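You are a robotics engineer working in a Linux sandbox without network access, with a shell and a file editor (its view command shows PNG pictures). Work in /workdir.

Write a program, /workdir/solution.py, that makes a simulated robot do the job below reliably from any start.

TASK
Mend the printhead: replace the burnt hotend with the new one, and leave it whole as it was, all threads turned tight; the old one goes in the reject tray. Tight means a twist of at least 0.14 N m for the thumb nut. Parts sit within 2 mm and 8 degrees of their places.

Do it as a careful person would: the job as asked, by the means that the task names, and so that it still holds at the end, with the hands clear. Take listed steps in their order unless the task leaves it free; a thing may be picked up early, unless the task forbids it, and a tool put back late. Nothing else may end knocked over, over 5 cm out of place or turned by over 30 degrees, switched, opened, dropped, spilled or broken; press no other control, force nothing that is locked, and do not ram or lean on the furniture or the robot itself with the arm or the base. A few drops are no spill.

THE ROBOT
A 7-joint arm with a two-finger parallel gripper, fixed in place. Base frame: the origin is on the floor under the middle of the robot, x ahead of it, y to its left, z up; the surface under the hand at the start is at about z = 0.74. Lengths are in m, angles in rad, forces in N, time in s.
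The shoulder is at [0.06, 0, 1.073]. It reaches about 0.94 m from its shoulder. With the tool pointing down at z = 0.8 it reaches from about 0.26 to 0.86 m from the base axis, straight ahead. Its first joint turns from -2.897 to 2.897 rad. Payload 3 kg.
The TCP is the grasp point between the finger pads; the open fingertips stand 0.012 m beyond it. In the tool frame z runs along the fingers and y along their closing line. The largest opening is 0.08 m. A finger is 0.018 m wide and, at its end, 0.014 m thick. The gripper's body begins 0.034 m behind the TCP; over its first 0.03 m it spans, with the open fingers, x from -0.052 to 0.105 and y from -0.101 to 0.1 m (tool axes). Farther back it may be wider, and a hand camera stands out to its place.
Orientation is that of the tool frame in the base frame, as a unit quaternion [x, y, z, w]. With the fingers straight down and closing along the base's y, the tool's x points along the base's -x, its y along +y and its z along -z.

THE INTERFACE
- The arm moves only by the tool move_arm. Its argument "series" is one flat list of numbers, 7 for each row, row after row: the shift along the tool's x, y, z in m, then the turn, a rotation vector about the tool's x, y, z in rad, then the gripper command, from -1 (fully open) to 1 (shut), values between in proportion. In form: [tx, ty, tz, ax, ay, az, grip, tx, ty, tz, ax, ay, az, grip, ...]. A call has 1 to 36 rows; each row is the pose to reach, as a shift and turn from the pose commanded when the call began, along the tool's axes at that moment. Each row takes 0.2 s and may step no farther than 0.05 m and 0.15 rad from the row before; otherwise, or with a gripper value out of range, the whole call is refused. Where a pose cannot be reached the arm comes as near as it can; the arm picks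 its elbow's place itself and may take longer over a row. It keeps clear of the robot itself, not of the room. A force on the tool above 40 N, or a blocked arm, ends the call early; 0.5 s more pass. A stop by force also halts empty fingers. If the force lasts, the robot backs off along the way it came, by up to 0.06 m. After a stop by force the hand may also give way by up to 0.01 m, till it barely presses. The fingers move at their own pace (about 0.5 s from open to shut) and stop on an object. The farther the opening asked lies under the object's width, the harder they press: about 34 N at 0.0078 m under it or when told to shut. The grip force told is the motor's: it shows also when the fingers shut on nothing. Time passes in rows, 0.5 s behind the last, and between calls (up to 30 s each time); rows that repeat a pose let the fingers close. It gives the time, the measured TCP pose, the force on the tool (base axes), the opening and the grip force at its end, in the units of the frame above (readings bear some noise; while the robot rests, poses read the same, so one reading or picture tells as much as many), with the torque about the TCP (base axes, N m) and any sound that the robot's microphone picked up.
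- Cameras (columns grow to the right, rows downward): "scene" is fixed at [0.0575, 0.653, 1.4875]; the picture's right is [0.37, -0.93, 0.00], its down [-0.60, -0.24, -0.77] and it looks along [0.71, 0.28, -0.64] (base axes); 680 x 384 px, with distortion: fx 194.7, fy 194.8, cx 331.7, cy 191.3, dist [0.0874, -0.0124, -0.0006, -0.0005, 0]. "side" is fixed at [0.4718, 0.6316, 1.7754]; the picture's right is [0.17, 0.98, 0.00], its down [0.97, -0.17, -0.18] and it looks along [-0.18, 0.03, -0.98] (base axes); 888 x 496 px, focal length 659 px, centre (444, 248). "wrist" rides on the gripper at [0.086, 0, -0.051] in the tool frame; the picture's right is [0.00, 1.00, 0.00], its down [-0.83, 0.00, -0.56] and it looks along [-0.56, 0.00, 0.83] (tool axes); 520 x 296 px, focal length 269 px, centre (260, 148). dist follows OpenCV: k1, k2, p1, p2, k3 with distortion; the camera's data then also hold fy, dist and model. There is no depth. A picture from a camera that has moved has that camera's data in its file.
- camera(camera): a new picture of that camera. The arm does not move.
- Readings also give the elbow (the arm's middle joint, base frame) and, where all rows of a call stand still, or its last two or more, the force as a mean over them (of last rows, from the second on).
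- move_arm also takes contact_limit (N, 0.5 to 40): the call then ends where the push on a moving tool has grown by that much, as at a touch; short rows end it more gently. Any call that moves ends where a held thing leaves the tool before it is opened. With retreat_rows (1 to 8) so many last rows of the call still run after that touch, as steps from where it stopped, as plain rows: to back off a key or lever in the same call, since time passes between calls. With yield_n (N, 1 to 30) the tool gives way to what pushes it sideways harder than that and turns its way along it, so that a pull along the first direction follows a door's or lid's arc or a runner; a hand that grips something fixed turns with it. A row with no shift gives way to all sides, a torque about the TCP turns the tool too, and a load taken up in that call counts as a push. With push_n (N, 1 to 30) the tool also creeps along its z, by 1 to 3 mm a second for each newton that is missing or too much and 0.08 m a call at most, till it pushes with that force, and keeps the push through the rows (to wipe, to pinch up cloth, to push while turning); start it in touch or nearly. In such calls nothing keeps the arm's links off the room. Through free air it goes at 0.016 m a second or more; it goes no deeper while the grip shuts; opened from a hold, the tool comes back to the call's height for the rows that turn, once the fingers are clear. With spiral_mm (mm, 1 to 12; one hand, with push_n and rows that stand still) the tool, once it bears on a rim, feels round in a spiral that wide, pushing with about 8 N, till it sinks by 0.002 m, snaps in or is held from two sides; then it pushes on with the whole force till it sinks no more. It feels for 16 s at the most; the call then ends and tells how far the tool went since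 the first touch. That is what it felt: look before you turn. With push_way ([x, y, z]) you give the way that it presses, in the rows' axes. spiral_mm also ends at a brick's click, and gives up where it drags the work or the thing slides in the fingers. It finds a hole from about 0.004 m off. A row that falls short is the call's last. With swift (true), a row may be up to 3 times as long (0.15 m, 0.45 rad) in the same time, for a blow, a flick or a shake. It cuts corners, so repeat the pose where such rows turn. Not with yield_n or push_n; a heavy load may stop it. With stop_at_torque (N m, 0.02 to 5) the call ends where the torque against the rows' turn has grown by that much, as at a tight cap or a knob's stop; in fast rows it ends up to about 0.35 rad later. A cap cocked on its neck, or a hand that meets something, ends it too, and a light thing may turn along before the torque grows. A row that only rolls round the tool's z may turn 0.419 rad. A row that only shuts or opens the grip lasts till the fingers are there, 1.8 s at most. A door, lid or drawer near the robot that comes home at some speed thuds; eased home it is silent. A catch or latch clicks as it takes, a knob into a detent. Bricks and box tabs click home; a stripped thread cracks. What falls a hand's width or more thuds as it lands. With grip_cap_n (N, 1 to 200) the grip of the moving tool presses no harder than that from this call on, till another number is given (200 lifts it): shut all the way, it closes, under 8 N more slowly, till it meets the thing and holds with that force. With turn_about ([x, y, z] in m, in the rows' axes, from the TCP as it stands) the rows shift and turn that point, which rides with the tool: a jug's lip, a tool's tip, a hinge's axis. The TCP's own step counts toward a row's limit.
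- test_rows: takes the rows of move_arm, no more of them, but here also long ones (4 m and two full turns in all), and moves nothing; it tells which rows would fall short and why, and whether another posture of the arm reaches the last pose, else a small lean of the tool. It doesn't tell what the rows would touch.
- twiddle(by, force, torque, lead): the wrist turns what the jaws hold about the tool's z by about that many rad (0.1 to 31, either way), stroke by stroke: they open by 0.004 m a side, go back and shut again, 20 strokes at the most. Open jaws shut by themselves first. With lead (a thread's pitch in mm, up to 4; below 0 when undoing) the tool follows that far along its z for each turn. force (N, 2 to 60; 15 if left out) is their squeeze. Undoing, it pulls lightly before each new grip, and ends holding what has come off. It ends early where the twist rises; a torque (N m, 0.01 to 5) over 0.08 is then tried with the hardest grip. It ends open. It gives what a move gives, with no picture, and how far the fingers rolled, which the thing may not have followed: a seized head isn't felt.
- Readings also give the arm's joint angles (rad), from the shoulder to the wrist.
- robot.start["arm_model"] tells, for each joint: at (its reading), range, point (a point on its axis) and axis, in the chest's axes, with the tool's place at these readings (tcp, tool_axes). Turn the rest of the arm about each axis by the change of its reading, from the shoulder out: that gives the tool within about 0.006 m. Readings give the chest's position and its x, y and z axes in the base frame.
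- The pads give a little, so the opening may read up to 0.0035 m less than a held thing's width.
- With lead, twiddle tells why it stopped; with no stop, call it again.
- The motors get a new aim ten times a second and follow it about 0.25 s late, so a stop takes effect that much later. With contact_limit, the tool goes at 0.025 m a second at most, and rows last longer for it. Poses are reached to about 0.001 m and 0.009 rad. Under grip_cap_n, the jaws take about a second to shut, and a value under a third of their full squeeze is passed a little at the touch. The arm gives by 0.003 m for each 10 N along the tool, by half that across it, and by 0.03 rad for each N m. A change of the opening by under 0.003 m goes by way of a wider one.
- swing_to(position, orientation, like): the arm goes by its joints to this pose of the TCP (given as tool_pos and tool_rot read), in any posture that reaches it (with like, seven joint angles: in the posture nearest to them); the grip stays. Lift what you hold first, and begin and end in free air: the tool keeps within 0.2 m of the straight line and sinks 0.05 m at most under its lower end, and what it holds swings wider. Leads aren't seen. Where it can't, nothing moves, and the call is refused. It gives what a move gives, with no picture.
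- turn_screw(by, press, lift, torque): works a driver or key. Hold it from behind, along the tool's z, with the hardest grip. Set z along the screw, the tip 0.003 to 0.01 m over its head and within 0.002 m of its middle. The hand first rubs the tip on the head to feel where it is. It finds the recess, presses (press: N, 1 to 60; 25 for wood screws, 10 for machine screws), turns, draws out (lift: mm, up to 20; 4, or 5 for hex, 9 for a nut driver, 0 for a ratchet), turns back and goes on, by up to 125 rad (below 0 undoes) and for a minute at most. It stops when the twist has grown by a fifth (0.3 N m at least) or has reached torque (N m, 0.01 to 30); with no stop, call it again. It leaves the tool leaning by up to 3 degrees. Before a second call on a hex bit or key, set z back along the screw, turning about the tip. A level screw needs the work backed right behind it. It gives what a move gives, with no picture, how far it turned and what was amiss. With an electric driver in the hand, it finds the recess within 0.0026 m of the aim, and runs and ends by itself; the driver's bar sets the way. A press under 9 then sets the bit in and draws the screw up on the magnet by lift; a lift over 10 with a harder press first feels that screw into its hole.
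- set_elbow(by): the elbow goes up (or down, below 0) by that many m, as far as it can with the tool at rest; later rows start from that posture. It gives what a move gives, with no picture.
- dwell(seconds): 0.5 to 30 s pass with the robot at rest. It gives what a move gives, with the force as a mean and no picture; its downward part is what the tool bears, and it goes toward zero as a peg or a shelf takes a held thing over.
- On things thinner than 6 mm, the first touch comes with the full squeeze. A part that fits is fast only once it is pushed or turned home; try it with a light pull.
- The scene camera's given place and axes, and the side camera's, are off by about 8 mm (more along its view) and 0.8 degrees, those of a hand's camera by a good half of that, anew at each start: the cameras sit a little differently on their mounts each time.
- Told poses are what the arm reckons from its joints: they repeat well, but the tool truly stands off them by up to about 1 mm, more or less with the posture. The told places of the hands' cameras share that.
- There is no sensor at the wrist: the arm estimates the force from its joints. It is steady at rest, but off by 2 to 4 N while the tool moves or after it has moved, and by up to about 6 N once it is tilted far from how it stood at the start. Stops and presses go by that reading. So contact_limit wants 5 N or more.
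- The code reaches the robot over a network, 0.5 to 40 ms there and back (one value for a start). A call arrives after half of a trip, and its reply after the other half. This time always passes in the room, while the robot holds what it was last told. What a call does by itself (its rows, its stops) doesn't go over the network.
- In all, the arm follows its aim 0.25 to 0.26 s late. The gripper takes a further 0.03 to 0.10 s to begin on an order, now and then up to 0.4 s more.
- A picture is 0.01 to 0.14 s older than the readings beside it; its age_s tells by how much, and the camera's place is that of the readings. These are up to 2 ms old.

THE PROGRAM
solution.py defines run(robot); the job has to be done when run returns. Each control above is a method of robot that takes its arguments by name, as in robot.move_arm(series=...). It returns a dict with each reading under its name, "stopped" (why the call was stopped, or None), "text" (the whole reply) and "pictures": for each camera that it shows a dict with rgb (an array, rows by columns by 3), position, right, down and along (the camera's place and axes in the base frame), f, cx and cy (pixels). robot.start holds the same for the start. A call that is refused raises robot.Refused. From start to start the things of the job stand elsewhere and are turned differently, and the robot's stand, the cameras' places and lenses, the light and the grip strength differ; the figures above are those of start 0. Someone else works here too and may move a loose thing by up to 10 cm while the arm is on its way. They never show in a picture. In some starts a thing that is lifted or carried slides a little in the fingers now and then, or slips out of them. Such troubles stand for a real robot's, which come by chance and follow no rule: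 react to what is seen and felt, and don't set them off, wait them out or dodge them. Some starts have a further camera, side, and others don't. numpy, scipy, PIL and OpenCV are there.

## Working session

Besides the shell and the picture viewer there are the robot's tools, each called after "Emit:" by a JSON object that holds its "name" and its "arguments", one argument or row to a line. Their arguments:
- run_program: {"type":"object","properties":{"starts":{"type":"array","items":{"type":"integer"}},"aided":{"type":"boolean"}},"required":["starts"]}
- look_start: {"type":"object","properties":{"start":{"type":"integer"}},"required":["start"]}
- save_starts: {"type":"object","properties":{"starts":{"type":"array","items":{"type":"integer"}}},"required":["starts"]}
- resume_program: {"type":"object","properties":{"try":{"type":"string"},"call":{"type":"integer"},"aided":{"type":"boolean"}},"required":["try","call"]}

Start 0 reads:
time: 0.0
tool_pos: [0.4253, 0.1946, 1.0461]
tool_rot: [0.0, 1.0, 0.0, 0.0]
contact_force: [0.0, 0.0, 0.0]
moment: [0.0, 0.0, 0.0]
width: 0.08
gripper_force: 0.0
joint angles: [0.478, -0.375, 0.012, 2.534, 0.005, 0.984, 0.485]
elbow: [0.0251, -0.0171, 1.3969]
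chest position: [0.0, -0.0002, 1.0731]
chest axes: [[1.0, 0.0002, 0.0], [-0.0002, 1.0, 0.0], [0.0, 0.0, 1.0]]
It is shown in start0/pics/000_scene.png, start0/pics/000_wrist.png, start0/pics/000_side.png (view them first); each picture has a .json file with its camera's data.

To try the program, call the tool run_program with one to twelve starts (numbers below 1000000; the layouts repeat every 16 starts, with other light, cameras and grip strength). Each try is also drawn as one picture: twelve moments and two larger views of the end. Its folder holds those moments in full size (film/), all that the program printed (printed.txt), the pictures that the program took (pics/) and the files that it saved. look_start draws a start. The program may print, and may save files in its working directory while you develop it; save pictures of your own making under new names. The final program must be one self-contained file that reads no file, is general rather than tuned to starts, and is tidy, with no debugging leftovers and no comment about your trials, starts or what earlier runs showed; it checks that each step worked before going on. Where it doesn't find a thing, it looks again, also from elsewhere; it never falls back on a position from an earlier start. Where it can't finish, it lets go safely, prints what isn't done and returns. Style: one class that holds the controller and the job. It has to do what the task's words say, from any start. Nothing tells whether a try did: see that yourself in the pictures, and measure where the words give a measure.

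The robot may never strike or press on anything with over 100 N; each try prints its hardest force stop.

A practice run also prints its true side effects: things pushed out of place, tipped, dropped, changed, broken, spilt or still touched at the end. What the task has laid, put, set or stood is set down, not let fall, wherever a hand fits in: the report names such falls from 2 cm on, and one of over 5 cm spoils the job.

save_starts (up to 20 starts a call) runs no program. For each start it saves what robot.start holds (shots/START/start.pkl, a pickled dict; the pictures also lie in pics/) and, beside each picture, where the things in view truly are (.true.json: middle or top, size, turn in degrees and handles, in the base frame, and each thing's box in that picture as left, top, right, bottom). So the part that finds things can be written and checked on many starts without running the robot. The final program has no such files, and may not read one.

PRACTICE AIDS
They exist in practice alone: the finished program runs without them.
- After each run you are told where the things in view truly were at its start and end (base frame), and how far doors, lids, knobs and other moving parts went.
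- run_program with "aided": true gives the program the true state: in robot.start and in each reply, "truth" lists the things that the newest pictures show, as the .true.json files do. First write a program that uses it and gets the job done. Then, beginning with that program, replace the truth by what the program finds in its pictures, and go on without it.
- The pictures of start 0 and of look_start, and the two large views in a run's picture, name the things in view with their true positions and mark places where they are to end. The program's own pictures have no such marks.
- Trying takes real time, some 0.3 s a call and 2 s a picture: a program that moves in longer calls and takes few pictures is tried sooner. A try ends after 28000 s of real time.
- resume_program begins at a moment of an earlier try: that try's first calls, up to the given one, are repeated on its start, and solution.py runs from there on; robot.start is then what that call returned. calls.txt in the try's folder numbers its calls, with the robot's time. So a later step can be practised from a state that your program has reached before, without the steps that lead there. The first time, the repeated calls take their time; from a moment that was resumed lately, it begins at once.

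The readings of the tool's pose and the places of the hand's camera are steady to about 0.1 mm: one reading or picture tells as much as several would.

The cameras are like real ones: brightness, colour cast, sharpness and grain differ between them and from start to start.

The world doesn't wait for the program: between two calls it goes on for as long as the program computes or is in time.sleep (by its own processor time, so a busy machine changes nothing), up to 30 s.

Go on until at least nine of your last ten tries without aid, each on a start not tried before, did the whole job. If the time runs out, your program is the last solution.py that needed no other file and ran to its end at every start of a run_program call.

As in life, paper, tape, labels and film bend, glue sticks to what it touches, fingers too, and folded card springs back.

```bash
cd /workdir && ls -laR . | head -50 && cat start0/pics/*.json
```

```text
.:
total 16
drwxr-xr-x  4 agent agent 4096 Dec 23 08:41 .
drwxr-xr-x 22 root  root  4096 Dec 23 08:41 ..
drwxr-xr-x  2 agent agent 4096 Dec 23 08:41 pics
drwxr-xr-x  3 agent agent 4096 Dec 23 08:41 start0

./pics:
total 8
drwxr-xr-x 2 agent agent 4096 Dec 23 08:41 .
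drwxr-xr-x 4 agent agent 4096 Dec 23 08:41 ..

./start0:
total 12
drwxr-xr-x 3 agent agent 4096 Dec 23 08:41 .
drwxr-xr-x 4 agent agent 4096 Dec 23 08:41 ..
drwxr-xr-x 2 agent agent 4096 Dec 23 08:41 pics

./start0/pics:
total 1176
drwxr-xr-x 2 agent agent   4096 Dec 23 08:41 .
drwxr-xr-x 3 agent agent   4096 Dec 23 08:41 ..
-rw-r--r-- 1 agent agent    276 Jan  1  1970 000_scene.json
-rw-r--r-- 1 agent agent 371599 Jan  1  1970 000_scene.png
-rw-r--r-- 1 agent agent    196 Jan  1  1970 000_side.json
-rw-r--r-- 1 agent agent 585466 Jan  1  1970 000_side.png
-rw-r--r-- 1 agent agent    195 Jan  1  1970 000_wrist.json
-rw-r--r-- 1 agent agent 222775 Jan  1  1970 000_wrist.png
{"position": [0.0575, 0.653, 1.4875], "right": [0.3695, -0.9292, 0.0], "down": [-0.5972, -0.2374, -0.7661], "along": [0.7119, 0.2831, -0.6427], "f": 194.7, "cx": 331.7, "cy": 191.3, "fy": 194.8, "dist": [0.0874, -0.0124, -0.0006, -0.0005, 0], "model": "radial", "age_s": 0.02}{"position": [0.4718, 0.6316, 1.7754], "right": [0.1748, 0.9846, 0.0], "down": [0.9683, -0.1719, -0.1814], "along": [-0.1787, 0.0317, -0.9834], "f": 658.6, "cx": 444.0, "cy": 248.0, "age_s": 0.03}{"position": [0.3391, 0.1947, 1.0956], "right": [-0.0018, 1.0, 0.0007], "down": [0.8278, 0.0011, 0.5611], "along": [0.5611, 0.0016, -0.8278], "f": 268.7, "cx": 260.0, "cy": 148.0, "age_s": 0.032}
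```

View /workdir/start0/pics/000_scene.png

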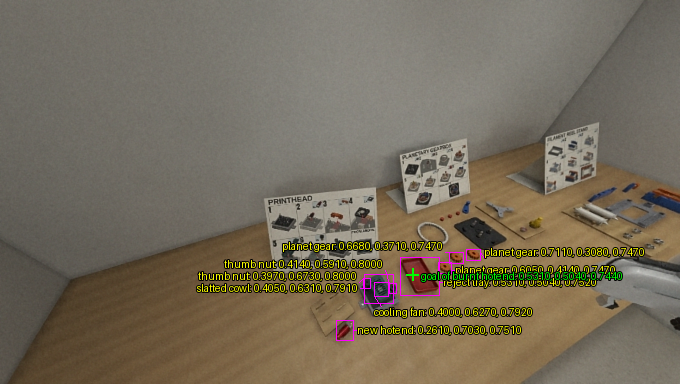

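View /workdir/start0/pics/000_wrist.png

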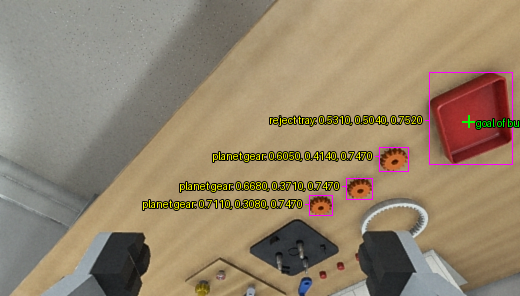

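View /workdir/start0/pics/000_side.png

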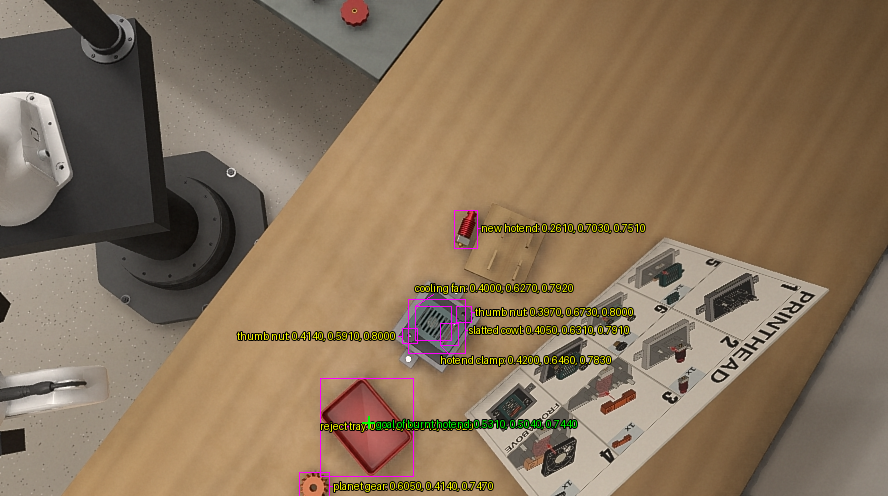

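Emit:
{"name": "save_starts", "arguments": {
  "starts": [0,1,2,3,4,5,6,7,8,9,10,11,12,13,14,15]
}}

```text
shots/0: start.pkl, pics/000_scene.true.json, pics/000_wrist.true.json, pics/000_side.true.json
shots/1: start.pkl, pics/000_scene.true.json, pics/000_wrist.true.json, pics/000_side.true.json
shots/2: start.pkl, pics/000_scene.true.json, pics/000_wrist.true.json, pics/000_side.true.json
shots/3: start.pkl, pics/000_scene.true.json, pics/000_wrist.true.json, pics/000_side.true.json
shots/4: start.pkl, pics/000_scene.true.json, pics/000_wrist.true.json, pics/000_side.true.json
shots/5: start.pkl, pics/000_scene.true.json, pics/000_wrist.true.json, pics/000_side.true.json
shots/6: start.pkl, pics/000_scene.true.json, pics/000_wrist.true.json, pics/000_side.true.json
shots/7: start.pkl, pics/000_scene.true.json, pics/000_wrist.true.json, pics/000_side.true.json
shots/8: start.pkl, pics/000_scene.true.json, pics/000_wrist.true.json, pics/000_side.true.json
shots/9: start.pkl, pics/000_scene.true.json, pics/000_wrist.true.json, pics/000_side.true.json
shots/10: start.pkl, pics/000_scene.true.json, pics/000_wrist.true.json, pics/000_side.true.json
shots/11: start.pkl, pics/000_scene.true.json, pics/000_wrist.true.json, pics/000_side.true.json
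shots/12: start.pkl, pics/000_scene.true.json, pics/000_wrist.true.json, pics/000_side.true.json
shots/13: start.pkl, pics/000_scene.true.json, pics/000_wrist.true.json, pics/000_side.true.json
shots/14: start.pkl, pics/000_scene.true.json, pics/000_wrist.true.json, pics/000_side.true.json
shots/15: start.pkl, pics/000_scene.true.json, pics/000_wrist.true.json, pics/000_side.true.json
```

```bash
cd /workdir && python3 -c "
import sys; print(sys.version)
import numpy, scipy, cv2, PIL; print(numpy.__version__, scipy.__version__, cv2.__version__, PIL.__version__)"; nproc; free -g; pip list 2>/dev/null | head -60
```

```text
3.13.15 (main, Aug  5 2026, 12:25:43) [GCC 15.3.0]
2.3.5 1.16.1 4.12.0 12.3.0
2
               total        used        free      shared  buff/cache   available
Mem:               3           0           3           0           0           3
Swap:              0           0           0
```

```bash
cd /workdir && ls -R shots/0 shots/1; for c in scene wrist side; do cat shots/0/pics/000_$c.true.json; echo; done; python3 -c "
import pickle
d=pickle.load(open('shots/0/start.pkl','rb'))
for k,v in d.items():
    if k=='pictures':
        for c,p in v.items(): print(c,{a:(b if a!='rgb' else b.shape) for a,b in p.items()})
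    else: print(k,v)
"
```

```text
shots/0:
pics
start.pkl

shots/0/pics:
000_scene.json
000_scene.png
000_scene.true.json
000_side.json
000_side.png
000_side.true.json
000_wrist.json
000_wrist.png
000_wrist.true.json

shots/1:
pics
start.pkl

shots/1/pics:
000_scene.json
000_scene.png
000_scene.true.json
000_side.json
000_side.png
000_side.true.json
000_wrist.json
000_wrist.png
000_wrist.true.json
{"time_s": 0.0, "things": [{"name": "new hotend", "centre": [0.261, 0.703, 0.751], "size": [0.022, 0.062, 0.022], "yaw": 60.0, "tilt": 21, "foot_top_z": [0.737, 0.765], "box": [336, 320, 353, 340]}, {"name": "hotend clamp", "centre": [0.42, 0.646, 0.783], "size": [0.044, 0.012, 0.013], "yaw": -45.0, "tilt": 0, "foot_top_z": [0.777, 0.79]}, {"name": "cooling fan", "centre": [0.4, 0.627, 0.792], "size": [0.04, 0.04, 0.01], "yaw": -45.0, "tilt": 0, "foot_top_z": [0.787, 0.797], "box": [374, 282, 388, 296]}, {"name": "slatted cowl", "centre": [0.405, 0.631, 0.791], "size": [0.085, 0.074, 0.019], "yaw": -45.0, "tilt": 0, "foot_top_z": [0.782, 0.801], "box": [364, 274, 393, 303]}, {"name": "thumb nut", "centre": [0.397, 0.673, 0.8], "size": [0.022, 0.022, 0.029], "yaw": -45.0, "tilt": 0, "foot_top_z": [0.786, 0.815], "box": [363, 278, 370, 288]}, {"name": "thumb nut", "centre": [0.414, 0.591, 0.8], "size": [0.022, 0.022, 0.029], "yaw": -45.0, "tilt": 0, "foot_top_z": [0.786, 0.815], "box": [389, 283, 396, 293]}, {"name": "head tray", "top": [0.531, 0.504, 0.744], "size": [0.114, 0.079], "yaw": -148.0}, {"name": "planet gear", "centre": [0.605, 0.414, 0.747], "size": [0.042, 0.042, 0.014], "yaw": -11.0, "tilt": 0, "foot_top_z": [0.74, 0.754], "box": [438, 262, 451, 273]}, {"name": "planet gear", "centre": [0.668, 0.371, 0.747], "size": [0.042, 0.042, 0.014], "yaw": -28.0, "tilt": 0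, "foot_top_z": [0.74, 0.754], "box": [449, 252, 463, 263]}, {"name": "planet gear", "centre": [0.711, 0.308, 0.747], "size": [0.042, 0.042, 0.014], "yaw": -45.0, "tilt": 0, "foot_top_z": [0.74, 0.754], "box": [466, 249, 480, 260]}, {"name": "reject tray", "centre": [0.531, 0.504, 0.752], "size": [0.12, 0.085, 0.025], "yaw": -148.0, "tilt": 0, "foot_top_z": [0.74, 0.765], "box": [400, 257, 439, 295]}]}
{"time_s": 0.0, "things": [{"name": "new hotend", "centre": [0.261, 0.703, 0.751], "size": [0.022, 0.062, 0.022], "yaw": 60.0, "tilt": 21, "foot_top_z": [0.737, 0.765]}, {"name": "hotend clamp", "centre": [0.42, 0.646, 0.783], "size": [0.044, 0.012, 0.013], "yaw": -45.0, "tilt": 0, "foot_top_z": [0.777, 0.79]}, {"name": "cooling fan", "centre": [0.4, 0.627, 0.792], "size": [0.04, 0.04, 0.01], "yaw": -45.0, "tilt": 0, "foot_top_z": [0.787, 0.797]}, {"name": "slatted cowl", "centre": [0.405, 0.631, 0.791], "size": [0.085, 0.074, 0.019], "yaw": -45.0, "tilt": 0, "foot_top_z": [0.782, 0.801]}, {"name": "thumb nut", "centre": [0.397, 0.673, 0.8], "size": [0.022, 0.022, 0.029], "yaw": -45.0, "tilt": 0, "foot_top_z": [0.786, 0.815]}, {"name": "thumb nut", "centre": [0.414, 0.591, 0.8], "size": [0.022, 0.022, 0.029], "yaw": -45.0, "tilt": 0, "foot_top_z": [0.786, 0.815]}, {"name": "head tray", "top": [0.531, 0.504, 0.744], "size": [0.114, 0.079], "yaw": -148.0}, {"name": "planet gear", "centre": [0.605, 0.414, 0.747], "size": [0.042, 0.042, 0.014], "yaw": -11.0, "tilt": 0, "foot_top_z": [0.74, 0.754], "box": [379, 147, 408, 171]}, {"name": "planet gear", "centre": [0.668, 0.371, 0.747], "size": [0.042, 0.042, 0.014], "yaw": -28.0, "tilt": 0, "foot_top_z": [0.74, 0.754], "box": [346, 178, 372, 199]}, {"name": "planet gear", "centre": [0.711, 0.308, 0.747], "size": [0.042, 0.042, 0.014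], "yaw": -45.0, "tilt": 0, "foot_top_z": [0.74, 0.754], "box": [309, 195, 332, 215]}, {"name": "reject tray", "centre": [0.531, 0.504, 0.752], "size": [0.12, 0.085, 0.025], "yaw": -148.0, "tilt": 0, "foot_top_z": [0.74, 0.765], "box": [429, 72, 512, 164]}]}
{"time_s": 0.0, "things": [{"name": "new hotend", "centre": [0.261, 0.703, 0.751], "size": [0.022, 0.062, 0.022], "yaw": 60.0, "tilt": 21, "foot_top_z": [0.737, 0.765], "box": [454, 210, 477, 248]}, {"name": "hotend clamp", "centre": [0.42, 0.646, 0.783], "size": [0.044, 0.012, 0.013], "yaw": -45.0, "tilt": 0, "foot_top_z": [0.777, 0.79], "box": [440, 323, 458, 345]}, {"name": "cooling fan", "centre": [0.4, 0.627, 0.792], "size": [0.04, 0.04, 0.01], "yaw": -45.0, "tilt": 0, "foot_top_z": [0.787, 0.797], "box": [415, 306, 451, 340]}, {"name": "slatted cowl", "centre": [0.405, 0.631, 0.791], "size": [0.085, 0.074, 0.019], "yaw": -45.0, "tilt": 0, "foot_top_z": [0.782, 0.801], "box": [408, 299, 465, 353]}, {"name": "thumb nut", "centre": [0.397, 0.673, 0.8], "size": [0.022, 0.022, 0.029], "yaw": -45.0, "tilt": 0, "foot_top_z": [0.786, 0.815], "box": [456, 306, 471, 322]}, {"name": "thumb nut", "centre": [0.414, 0.591, 0.8], "size": [0.022, 0.022, 0.029], "yaw": -45.0, "tilt": 0, "foot_top_z": [0.786, 0.815], "box": [402, 328, 417, 343]}, {"name": "head tray", "top": [0.531, 0.504, 0.744], "size": [0.114, 0.079], "yaw": -148.0}, {"name": "planet gear", "centre": [0.605, 0.414, 0.747], "size": [0.042, 0.042, 0.014], "yaw": -11.0, "tilt": 0, "foot_top_z": [0.74, 0.754], "box": [299, 472, 329, 496]}, {"name": "planet gear", "centre": [0.668, 0.371, 0.747], "size": [0.042, 0.042, 0.014], "yaw": -28.0, "tilt": 0, "foot_top_z": [0.74, 0.754]}, {"name": "planet gear", "centre": [0.711, 0.308, 0.747], "size": [0.042, 0.042, 0.014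], "yaw": -45.0, "tilt": 0, "foot_top_z": [0.74, 0.754]}, {"name": "reject tray", "centre": [0.531, 0.504, 0.752], "size": [0.12, 0.085, 0.025], "yaw": -148.0, "tilt": 0, "foot_top_z": [0.74, 0.765], "box": [320, 378, 413, 476]}]}
stopped None
text time: 0.0
tool_pos: [0.4253, 0.1946, 1.0461]
tool_rot: [0.0, 1.0, 0.0, 0.0]
contact_force: [0.0, 0.0, 0.0]
moment: [0.0, 0.0, 0.0]
width: 0.08
gripper_force: 0.0
joint angles: [0.478, -0.375, 0.012, 2.534, 0.005, 0.984, 0.485]
elbow: [0.0251, -0.0171, 1.3969]
chest position: [0.0, -0.0002, 1.0731]
chest axes: [[1.0, 0.0002, 0.0], [-0.0002, 1.0, 0.0], [0.0, 0.0, 1.0]]
time 0.0
tool_pos [0.4253, 0.1946, 1.0461]
tool_rot [0.0, 1.0, 0.0, 0.0]
contact_force [0.0, 0.0, 0.0]
moment [0.0, 0.0, 0.0]
width 0.08
gripper_force 0.0
joint angles [0.478, -0.375, 0.012, 2.534, 0.005, 0.984, 0.485]
elbow [0.0251, -0.0171, 1.3969]
chest position [0.0, -0.0002, 1.0731]
chest axes [[1.0, 0.0002, 0.0], [-0.0002, 1.0, 0.0], [0.0, 0.0, 1.0]]
scene {'position': array([0.0575, 0.653 , 1.4875]), 'right': array([ 0.3695, -0.9292,  0.    ]), 'down': array([-0.5972, -0.2374, -0.7661]), 'along': array([ 0.7119,  0.2831, -0.6427]), 'f': 194.7, 'cx': 331.7, 'cy': 191.3, 'fy': 194.8, 'dist': array([ 0.0874, -0.0124, -0.0006, -0.0005,  0.    ]), 'model': 'radial', 'age_s': 0.02, 'rgb': (384, 680, 3)}
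wrist {'position': array([0.3391, 0.1947, 1.0956]), 'right': array([-1.8e-03,  1.0e+00,  7.0e-04]), 'down': array([0.8278, 0.0011, 0.5611]), 'along': array([ 0.5611,  0.0016, -0.8278]), 'f': 268.7, 'cx': 260.0, 'cy': 148.0, 'age_s': 0.032, 'rgb': (296, 520, 3)}
side {'position': array([0.4718, 0.6316, 1.7754]), 'right': array([0.1748, 0.9846, 0.    ]), 'down': array([ 0.9683, -0.1719, -0.1814]), 'along': array([-0.1787,  0.0317, -0.9834]), 'f': 658.6, 'cx': 444.0, 'cy': 248.0, 'age_s': 0.03, 'rgb': (496, 888, 3)}
arm_model {'at': [0.47752, -0.37594, 0.01152, 2.53439, 0.00506, 0.98402, 0.48555], 'range': [[-2.86234, 2.86234], [-1.72788, 1.72788], [-2.86234, 2.86234], [0.10472, 3.03687], [-2.86234, 2.86234], [-0.57596, 3.12414], [-3.64774, 2.07694]], 'point': [[0.06, 0.0, 0.0], [0.06, 0.0, 0.0], [-0.0431, -0.0533, 0.2939], [0.0247, -0.0172, 0.3242], [0.3476, 0.1536, 0.18], [0.3476, 0.1536, 0.18], [0.4254, 0.1946, 0.0729]], 'axis': [[0.0, 0.0, 1.0], [-0.4596, 0.8881, 0.0], [-0.3261, -0.1688, 0.9301], [-0.469, 0.8832, -0.0042], [0.7362, 0.3883, -0.5544], [-0.4666, 0.8845, 0.0], [-0.0006, -0.0004, -1.0]], 'slides': [False, False, False, False, False, False, False], 'tcp': [0.4253, 0.1946, -0.0271], 'tool_axes': [[-1.0, 0.0002, 0.0006], [0.0002, 1.0, -0.0004], [-0.0006, -0.0004, -1.0]]}
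```

```bash
cd /workdir && python3 -c "
import pickle,json,glob
for s in range(16):
    d=pickle.load(open(f'shots/{s}/start.pkl','rb'))
    print('==',s,d['tool_pos'],d['tool_rot'],d['joint angles'],d['chest position'],[k for k in ('scene','wrist','side') if k in d])
    for c in ('scene','wrist','side'):
        if c in d: print('   ',c,d[c]['rgb'].shape,d[c]['position'],d[c]['along'],d[c]['f'],d[c].get('dist'),d[c].get('model'))
    t=json.load(open(f'shots/{s}/pics/000_scene.true.json'))
    for th in t['things']:
        if th['name'] in('planet gear','head tray'): continue
        print('     ',th['name'],th.get('centre'),th['size'],th['yaw'],th.get('tilt'),th.get('box'))
"
```

```text
== 0 [0.4253, 0.1946, 1.0461] [0.0, 1.0, 0.0, 0.0] [0.478, -0.375, 0.012, 2.534, 0.005, 0.984, 0.485] [0.0, -0.0002, 1.0731] []
      new hotend [0.261, 0.703, 0.751] [0.022, 0.062, 0.022] 60.0 21 [336, 320, 353, 340]
      hotend clamp [0.42, 0.646, 0.783] [0.044, 0.012, 0.013] -45.0 0 None
      cooling fan [0.4, 0.627, 0.792] [0.04, 0.04, 0.01] -45.0 0 [374, 282, 388, 296]
      slatted cowl [0.405, 0.631, 0.791] [0.085, 0.074, 0.019] -45.0 0 [364, 274, 393, 303]
      thumb nut [0.397, 0.673, 0.8] [0.022, 0.022, 0.029] -45.0 0 [363, 278, 370, 288]
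      thumb nut [0.414, 0.591, 0.8] [0.022, 0.022, 0.029] -45.0 0 [389, 283, 396, 293]
      reject tray [0.531, 0.504, 0.752] [0.12, 0.085, 0.025] -148.0 0 [400, 257, 439, 295]
== 1 [-0.0731, 0.4591, 1.0366] [0.0, 1.0, 0.0, 0.0] [0.808, -0.314, 1.002, 2.344, 0.318, 0.995, 1.611] [-0.0001, -0.0, 1.0728] []
      new hotend [0.187, 0.521, 0.751] [0.022, 0.062, 0.022] -39.0 162 [340, 224, 351, 246]
      hotend clamp [0.385, 0.54, 0.783] [0.044, 0.012, 0.013] -45.0 0 [284, 297, 301, 303]
      cooling fan [0.365, 0.521, 0.792] [0.04, 0.04, 0.01] -45.0 0 [285, 275, 301, 296]
      slatted cowl [0.37, 0.525, 0.791] [0.085, 0.074, 0.019] -45.0 0 [277, 269, 308, 311]
      thumb nut [0.361, 0.566, 0.8] [0.022, 0.022, 0.029] -45.0 0 [304, 293, 315, 305]
      thumb nut [0.378, 0.484, 0.8] [0.022, 0.022, 0.029] -45.0 0 [271, 271, 282, 283]
      levelling knob [-0.175, 0.479, 0.747] [0.047, 0.047, 0.014] 45.0 0 [396, 147, 411, 159]
      levelling knob [-0.235, 0.419, 0.747] [0.047, 0.047, 0.014] 45.0 0 [391, 129, 405, 141]
      levelling knob [-0.231, 0.535, 0.747] [0.047, 0.047, 0.014] 45.0 0 [419, 145, 435, 158]
      levelling knob [-0.291, 0.475, 0.747] [0.047, 0.047, 0.014] 45.0 0 [412, 128, 427, 140]
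      rail wheel [-0.246, 0.628, 0.745] [0.024, 0.022, 0.01] 45.0 0 [450, 160, 459, 167]
      rail wheel [-0.285, 0.589, 0.745] [0.024, 0.022, 0.01] 45.0 0 [444, 148, 453, 154]
      rail wheel [-0.324, 0.55, 0.745] [0.024, 0.022, 0.01] 45.0 0 [440, 136, 448, 142]
      rail wheel [-0.363, 0.511, 0.745] [0.024, 0.022, 0.01] 45.0 0 [435, 126, 443, 131]
      tall bed spacer [-0.299, 0.663, 0.749] [0.016, 0.016, 0.018] 45.0 0 [469, 155, 478, 163]
== 2 [0.4251, 0.2854, 1.0703] [0.0, 1.0, 0.0, 0.0] [0.634, -0.25, 0.028, 2.347, 0.009, 1.042, 0.656] [0.0002, -0.0001, 1.0729] []
      new hotend [0.447, 0.765, 0.751] [0.022, 0.062, 0.022] 11.0 11 [165, 269, 195, 290]
      hotend clamp [0.491, 0.646, 0.783] [0.044, 0.012, 0.013] -45.0 0 [221, 229, 232, 244]
      cooling fan [0.471, 0.626, 0.792] [0.04, 0.04, 0.01] -45.0 0 [223, 232, 247, 252]
      slatted cowl [0.476, 0.631, 0.791] [0.085, 0.074, 0.019] -45.0 0 [213, 223, 256, 258]
      thumb nut [0.467, 0.672, 0.8] [0.022, 0.022, 0.029] -45.0 0 [207, 243, 219, 255]
      thumb nut [0.484, 0.59, 0.8] [0.022, 0.022, 0.029] -45.0 0 [244, 223, 255, 234]
      reject tray [0.606, 0.529, 0.752] [0.12, 0.085, 0.025] -143.0 0 [236, 158, 295, 209]
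== 3 [0.3429, 0.4426, 1.0407] [0.0, 1.0, -0.001, 0.0] [1.0, -0.033, 0.002, 2.19, 0.0, 0.986, 1.002] [0.0002, -0.0, 1.073] []
      new hotend [0.343, 0.773, 0.751] [0.022, 0.062, 0.022] 175.0 163 [313, 217, 335, 237]
      hotend clamp [0.526, 0.611, 0.783] [0.044, 0.012, 0.013] -45.0 0 None
      cooling fan [0.506, 0.591, 0.792] [0.04, 0.04, 0.01] -45.0 0 [427, 209, 444, 221]
      slatted cowl [0.511, 0.596, 0.791] [0.085, 0.074, 0.019] -45.0 0 [410, 198, 454, 230]
      thumb nut [0.503, 0.637, 0.8] [0.022, 0.022, 0.029] -45.0 0 [410, 196, 421, 210]
      thumb nut [0.52, 0.555, 0.8] [0.022, 0.022, 0.029] -45.0 0 [448, 211, 460, 225]
      reject tray [0.516, 0.413, 0.752] [0.12, 0.085, 0.025] -49.0 0 [473, 249, 553, 296]
      hotend rest [0.45, 0.756, 0.752] [0.116, 0.096, 0.024] -55.0 0 [332, 188, 381, 224]
== 4 [0.3155, 0.432, 1.0169] [0.0, 1.0, 0.0, -0.001] [1.014, -0.07, 0.023, 2.3, 0.003, 0.913, 1.035] [0.0001, 0.0, 1.073] []
      new hotend [0.366, 0.689, 0.752] [0.022, 0.062, 0.022] -55.0 8 [233, 112, 245, 122]
      hotend clamp [0.455, 0.682, 0.783] [0.044, 0.012, 0.013] -45.0 0 None
      cooling fan [0.436, 0.662, 0.792] [0.04, 0.04, 0.01] -45.0 0 None
      slatted cowl [0.441, 0.667, 0.791] [0.085, 0.074, 0.019] -45.0 0 [245, 102, 264, 116]
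      thumb nut [0.432, 0.708, 0.8] [0.022, 0.022, 0.029] -45.0 0 [247, 98, 252, 106]
      thumb nut [0.449, 0.626, 0.8] [0.022, 0.022, 0.029] -45.0 0 [254, 107, 260, 115]
      reject tray [0.51, 0.538, 0.752] [0.12, 0.085, 0.025] -67.0 0 [261, 118, 293, 141]
      hotend rest [0.315, 0.781, 0.752] [0.116, 0.096, 0.024] -45.0 0 [209, 101, 242, 118]
== 5 [0.3503, 0.3355, 1.0958] [0.0, 1.0, 0.0, 0.0] [0.852, -0.332, 0.005, 2.361, 0.002, 1.114, 0.857] [0.0, 0.0001, 1.0731] []
      new hotend [0.874, 0.33, 0.751] [0.022, 0.062, 0.022] -148.0 0 [532, 181, 551, 194]
      hotend clamp [0.804, 0.16, 0.783] [0.044, 0.012, 0.013] -90.0 0 None
      cooling fan [0.776, 0.16, 0.792] [0.04, 0.04, 0.01] -90.0 0 None
      slatted cowl [0.783, 0.16, 0.791] [0.085, 0.074, 0.019] -90.0 0 [521, 205, 557, 226]
      thumb nut [0.806, 0.195, 0.8] [0.022, 0.022, 0.029] -90.0 0 [539, 199, 550, 207]
      thumb nut [0.76, 0.125, 0.8] [0.022, 0.022, 0.029] -90.0 0 [531, 215, 543, 225]
      levelling knob [0.365, 0.512, 0.747] [0.047, 0.047, 0.014] 0.0 0 [387, 146, 399, 154]
      levelling knob [0.28, 0.512, 0.747] [0.047, 0.047, 0.014] 0.0 0 [368, 145, 379, 154]
      levelling knob [0.365, 0.592, 0.747] [0.047, 0.047, 0.014] 0.0 0 [387, 135, 398, 143]
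      levelling knob [0.28, 0.592, 0.747] [0.047, 0.047, 0.014] 0.0 0 [368, 135, 379, 143]
== 6 [0.3638, 0.3944, 1.0368] [0.0, 1.0, 0.0, 0.0] [0.906, -0.108, 0.009, 2.288, 0.002, 0.962, 0.915] [0.0001, -0.0001, 1.073] []
      new hotend [0.627, 0.149, 0.751] [0.022, 0.062, 0.022] 176.0 0 [487, 235, 501, 251]
      hotend clamp [0.754, 0.01, 0.783] [0.044, 0.012, 0.013] -90.0 0 None
      cooling fan [0.726, 0.01, 0.792] [0.04, 0.04, 0.01] -90.0 0 None
      slatted cowl [0.733, 0.01, 0.791] [0.085, 0.074, 0.019] -90.0 0 [544, 256, 585, 283]
      thumb nut [0.756, 0.045, 0.8] [0.022, 0.022, 0.029] -90.0 0 [559, 248, 572, 258]
      thumb nut [0.71, -0.025, 0.8] [0.022, 0.022, 0.029] -90.0 0 [560, 269, 573, 281]
      burnt hotend [0.732, 0.01, 0.776] [0.022, 0.062, 0.022] -90.0 0 None
      levelling knob [0.315, 0.362, 0.747] [0.047, 0.047, 0.014] 0.0 0 [380, 202, 393, 212]
      levelling knob [0.315, 0.442, 0.747] [0.047, 0.047, 0.014] 0.0 0 [376, 190, 388, 199]
      rail wheel [0.37, 0.518, 0.745] [0.024, 0.022, 0.01] 0.0 0 [388, 182, 394, 186]
      rail wheel [0.315, 0.518, 0.745] [0.024, 0.022, 0.01] 0.0 0 [375, 182, 381, 187]
      levelling knob [0.23, 0.442, 0.747] [0.047, 0.047, 0.014] 0.0 0 [357, 191, 368, 199]
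      rail wheel [0.26, 0.518, 0.745] [0.024, 0.022, 0.01] 0.0 0 [363, 183, 369, 187]
      tall bed spacer [0.358, 0.58, 0.749] [0.016, 0.016, 0.018] 0.0 0 [383, 173, 387, 178]
      short bed spacer [0.308, 0.58, 0.747] [0.016, 0.016, 0.015] 0.0 0 None
== 7 [0.3819, 0.382, 1.0838] [0.0, 1.0, 0.001, 0.001] [0.871, -0.152, 0.0, 2.211, 0.0, 1.082, 0.871] [-0.0002, -0.0001, 1.0731] []
      new hotend [0.619, 0.045, 0.751] [0.022, 0.062, 0.022] 120.0 0 [234, 253, 240, 265]
      hotend clamp [0.754, 0.01, 0.783] [0.044, 0.012, 0.013] -90.0 0 None
      cooling fan [0.726, 0.01, 0.792] [0.04, 0.04, 0.01] -90.0 0 None
      slatted cowl [0.733, 0.01, 0.791] [0.085, 0.074, 0.019] -90.0 0 [248, 229, 264, 243]
      thumb nut [0.756, 0.045, 0.8] [0.022, 0.022, 0.029] -90.0 0 [249, 227, 254, 234]
      thumb nut [0.71, -0.025, 0.8] [0.022, 0.022, 0.029] -90.0 0 [257, 235, 263, 242]
      burnt hotend [0.732, 0.01, 0.776] [0.022, 0.062, 0.022] -90.0 0 None
      levelling knob [0.315, 0.362, 0.747] [0.047, 0.047, 0.014] 0.0 0 [77, 312, 102, 330]
      levelling knob [0.315, 0.442, 0.747] [0.047, 0.047, 0.014] 0.0 0 [56, 309, 81, 326]
      rail wheel [0.37, 0.518, 0.745] [0.024, 0.022, 0.01] 0.0 0 [67, 294, 78, 303]
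      levelling knob [0.23, 0.362, 0.747] [0.047, 0.047, 0.014] 0.0 0 None
      rail wheel [0.315, 0.518, 0.745] [0.024, 0.022, 0.01] 0.0 0 [43, 310, 57, 318]
      levelling knob [0.23, 0.442, 0.747] [0.047, 0.047, 0.014] 0.0 0 [14, 337, 44, 355]
      rail wheel [0.26, 0.518, 0.745] [0.024, 0.022, 0.01] 0.0 0 [17, 327, 32, 337]
      tall bed spacer [0.358, 0.58, 0.749] [0.016, 0.016, 0.018] 0.0 0 [47, 294, 57, 303]
== 8 [0.3889, 0.2903, 1.0853] [0.0, 1.0, 0.0, 0.001] [0.717, -0.34, 0.005, 2.396, 0.002, 1.084, 0.721] [-0.0, 0.0, 1.0729] []
      new hotend [0.47, 0.567, 0.751] [0.022, 0.062, 0.022] 88.0 0 [292, 259, 302, 282]
      hotend clamp [0.385, 0.54, 0.783] [0.044, 0.012, 0.013] -45.0 0 [302, 287, 314, 300]
      cooling fan [0.365, 0.521, 0.792] [0.04, 0.04, 0.01] -45.0 0 [305, 291, 327, 312]
      slatted cowl [0.37, 0.525, 0.791] [0.085, 0.074, 0.019] -45.0 0 [292, 282, 334, 320]
      thumb nut [0.361, 0.566, 0.8] [0.022, 0.022, 0.029] -45.0 0 [289, 295, 300, 309]
      thumb nut [0.378, 0.484, 0.8] [0.022, 0.022, 0.029] -45.0 0 [326, 287, 336, 299]
      reject tray [0.506, 0.419, 0.752] [0.12, 0.085, 0.025] -175.0 0 [335, 232, 374, 279]
== 9 [0.3719, 0.4183, 1.042] [0.0, 1.0, 0.0, 0.0] [0.92, -0.045, 0.01, 2.201, 0.0, 0.986, 0.93] [-0.0001, -0.0, 1.0732] []
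      new hotend [0.347, 0.53, 0.751] [0.022, 0.062, 0.022] -3.0 0 [538, 227, 550, 236]
      hotend clamp [0.42, 0.646, 0.783] [0.044, 0.012, 0.013] -45.0 0 None
      cooling fan [0.4, 0.626, 0.792] [0.04, 0.04, 0.01] -45.0 0 None
      slatted cowl [0.405, 0.631, 0.791] [0.085, 0.074, 0.019] -45.0 0 [563, 217, 595, 233]
      thumb nut [0.397, 0.672, 0.8] [0.022, 0.022, 0.029] -45.0 0 [577, 213, 587, 219]
      thumb nut [0.414, 0.59, 0.8] [0.022, 0.022, 0.029] -45.0 0 [575, 223, 585, 232]
      reject tray [0.549, 0.551, 0.752] [0.12, 0.085, 0.025] -75.0 0 [597, 246, 641, 283]
== 10 [0.3607, 0.4287, 1.0461] [0.0, 1.0, 0.001, 0.0] [0.953, -0.045, 0.007, 2.19, 0.002, 0.995, 0.958] [-0.0001, 0.0001, 1.0728] []
      new hotend [0.331, 0.591, 0.761] [0.022, 0.062, 0.022] -10.0 11 [318, 267, 347, 287]
      hotend clamp [0.526, 0.611, 0.783] [0.044, 0.012, 0.013] -45.0 0 [276, 193, 284, 206]
      cooling fan [0.506, 0.591, 0.792] [0.04, 0.04, 0.01] -45.0 0 [279, 194, 301, 210]
      slatted cowl [0.511, 0.596, 0.791] [0.085, 0.074, 0.019] -45.0 0 [267, 187, 308, 220]
      thumb nut [0.503, 0.637, 0.8] [0.022, 0.022, 0.029] -45.0 0 [265, 205, 276, 219]
      thumb nut [0.52, 0.555, 0.8] [0.022, 0.022, 0.029] -45.0 0 [297, 182, 308, 194]
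      hotend rest [0.336, 0.606, 0.752] [0.116, 0.096, 0.024] -12.0 0 [294, 247, 358, 321]
      reject tray [0.599, 0.464, 0.752] [0.12, 0.085, 0.025] -53.0 0 [296, 136, 344, 184]
== 11 [0.376, 0.3068, 1.0296] [0.0, 1.0, 0.0, 0.0] [0.761, -0.271, 0.009, 2.482, 0.003, 0.932, 0.768] [-0.0001, -0.0, 1.0731] []
      new hotend [0.269, 0.708, 0.752] [0.022, 0.062, 0.022] -148.0 59 [374, 275, 400, 288]
      hotend clamp [0.385, 0.682, 0.783] [0.044, 0.012, 0.013] -45.0 0 [336, 302, 351, 308]
      cooling fan [0.365, 0.662, 0.792] [0.04, 0.04, 0.01] -45.0 0 [336, 281, 354, 302]
      slatted cowl [0.37, 0.667, 0.791] [0.085, 0.074, 0.019] -45.0 0 [331, 276, 358, 314]
      thumb nut [0.361, 0.708, 0.8] [0.022, 0.022, 0.029] -45.0 0 [355, 303, 366, 314]
      thumb nut [0.378, 0.626, 0.8] [0.022, 0.022, 0.029] -45.0 0 [325, 276, 335, 286]
      reject tray [0.399, 0.531, 0.752] [0.12, 0.085, 0.025] -166.0 0 [270, 226, 326, 287]
== 12 [0.1179, 0.4677, 1.0919] [0.0, 1.0, 0.0, 0.0] [1.279, -0.248, 0.159, 2.285, 0.044, 1.101, 1.412] [0.0002, -0.0001, 1.073] []
      new hotend [0.216, 0.476, 0.751] [0.022, 0.062, 0.022] -115.0 4 [319, 204, 343, 218]
      hotend clamp [0.42, 0.576, 0.783] [0.044, 0.012, 0.013] -45.0 0 [235, 245, 249, 260]
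      cooling fan [0.4, 0.556, 0.792] [0.04, 0.04, 0.01] -45.0 0 [240, 232, 263, 255]
      slatted cowl [0.405, 0.561, 0.791] [0.085, 0.074, 0.019] -45.0 0 [229, 226, 269, 270]
      thumb nut [0.397, 0.602, 0.8] [0.022, 0.022, 0.029] -45.0 0 [243, 259, 256, 270]
      thumb nut [0.414, 0.52, 0.8] [0.022, 0.022, 0.029] -45.0 0 [239, 222, 251, 232]
      hotend rest [0.21, 0.564, 0.752] [0.116, 0.096, 0.024] -47.0 0 [305, 215, 366, 277]
      levelling knob [-0.139, 0.514, 0.747] [0.047, 0.047, 0.014] 45.0 0 [461, 207, 484, 226]
== 13 [0.0635, 0.4025, 1.02] [0.0, 1.0, -0.001, 0.0] [1.23, -0.396, 0.328, 2.602, 0.157, 0.923, 1.44] [0.0001, -0.0001, 1.073] []
      new hotend [0.259, 0.507, 0.762] [0.022, 0.062, 0.022] 139.0 8 [362, 261, 378, 291]
      hotend clamp [0.455, 0.54, 0.783] [0.044, 0.012, 0.013] -45.0 0 [264, 326, 285, 342]
      cooling fan [0.435, 0.521, 0.792] [0.04, 0.04, 0.01] -45.0 0 [268, 300, 297, 333]
      slatted cowl [0.44, 0.525, 0.791] [0.085, 0.074, 0.019] -45.0 0 [257, 294, 304, 351]
      thumb nut [0.432, 0.566, 0.8] [0.022, 0.022, 0.029] -45.0 0 [284, 335, 300, 352]
      thumb nut [0.449, 0.484, 0.8] [0.022, 0.022, 0.029] -45.0 0 [262, 289, 276, 304]
      levelling knob [-0.104, 0.479, 0.747] [0.047, 0.047, 0.014] 45.0 0 [498, 201, 524, 221]
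      levelling knob [-0.164, 0.419, 0.747] [0.047, 0.047, 0.014] 45.0 0 [502, 173, 526, 192]
      levelling knob [-0.161, 0.535, 0.747] [0.047, 0.047, 0.014] 45.0 0 [537, 213, 566, 235]
      hotend rest [0.285, 0.564, 0.752] [0.116, 0.096, 0.024] -83.0 0 [334, 276, 411, 361]
      levelling knob [-0.221, 0.475, 0.747] [0.047, 0.047, 0.014] 45.0 0 [539, 185, 566, 204]
      rail wheel [-0.175, 0.628, 0.745] [0.024, 0.022, 0.01] 45.0 0 [585, 255, 602, 268]
      rail wheel [-0.214, 0.589, 0.745] [0.024, 0.022, 0.01] 45.0 0 [584, 232, 600, 244]
      rail wheel [-0.253, 0.55, 0.745] [0.024, 0.022, 0.01] 45.0 0 [583, 212, 598, 223]
== 14 [0.114, 0.4156, 1.0664] [0.0, 1.0, 0.001, 0.0] [1.337, -0.386, 0.098, 2.487, 0.044, 1.038, 1.407] [0.0001, -0.0, 1.0731] []
      new hotend [0.289, 0.693, 0.751] [0.022, 0.062, 0.022] -132.0 11 [175, 175, 190, 182]
      hotend clamp [0.42, 0.646, 0.783] [0.044, 0.012, 0.013] -45.0 0 None
      cooling fan [0.4, 0.626, 0.792] [0.04, 0.04, 0.01] -45.0 0 None
      slatted cowl [0.405, 0.631, 0.791] [0.085, 0.074, 0.019] -45.0 0 [201, 165, 221, 179]
      thumb nut [0.397, 0.672, 0.8] [0.022, 0.022, 0.029] -45.0 0 [203, 162, 209, 168]
      thumb nut [0.414, 0.59, 0.8] [0.022, 0.022, 0.029] -45.0 0 [210, 171, 217, 179]
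      burnt hotend [0.405, 0.631, 0.776] [0.022, 0.062, 0.022] -45.0 0 None
      hotend rest [0.204, 0.667, 0.752] [0.116, 0.096, 0.024] -23.0 0 [139, 180, 180, 197]
      levelling knob [-0.139, 0.585, 0.747] [0.047, 0.047, 0.014] 45.0 0 [32, 223, 53, 235]
== 15 [0.4395, 0.2056, 1.0624] [0.0, 1.0, 0.0, 0.0] [0.466, -0.34, 0.028, 2.457, 0.01, 1.023, 0.487] [0.0, -0.0001, 1.073] []
      new hotend [0.437, 0.669, 0.751] [0.022, 0.062, 0.022] -123.0 11 [313, 332, 326, 366]
      hotend clamp [0.526, 0.611, 0.783] [0.044, 0.012, 0.013] -45.0 0 [308, 285, 315, 301]
      cooling fan [0.506, 0.591, 0.792] [0.04, 0.04, 0.01] -45.0 0 [314, 285, 332, 302]
      slatted cowl [0.511, 0.596, 0.791] [0.085, 0.074, 0.019] -45.0 0 [302, 280, 337, 308]
      thumb nut [0.503, 0.637, 0.8] [0.022, 0.022, 0.029] -45.0 0 [302, 304, 313, 316]
      thumb nut [0.52, 0.555, 0.8] [0.022, 0.022, 0.029] -45.0 0 [326, 270, 336, 282]
```

```bash
cd /workdir && python3 -c "
import cv2
im=cv2.imread('shots/0/pics/000_side.png')
c=im[180:496,300:850]
cv2.imwrite('pics/a.png',cv2.resize(c,None,fx=3,fy=3,interpolation=cv2.INTER_CUBIC))
"
```

```text
(no output)
```

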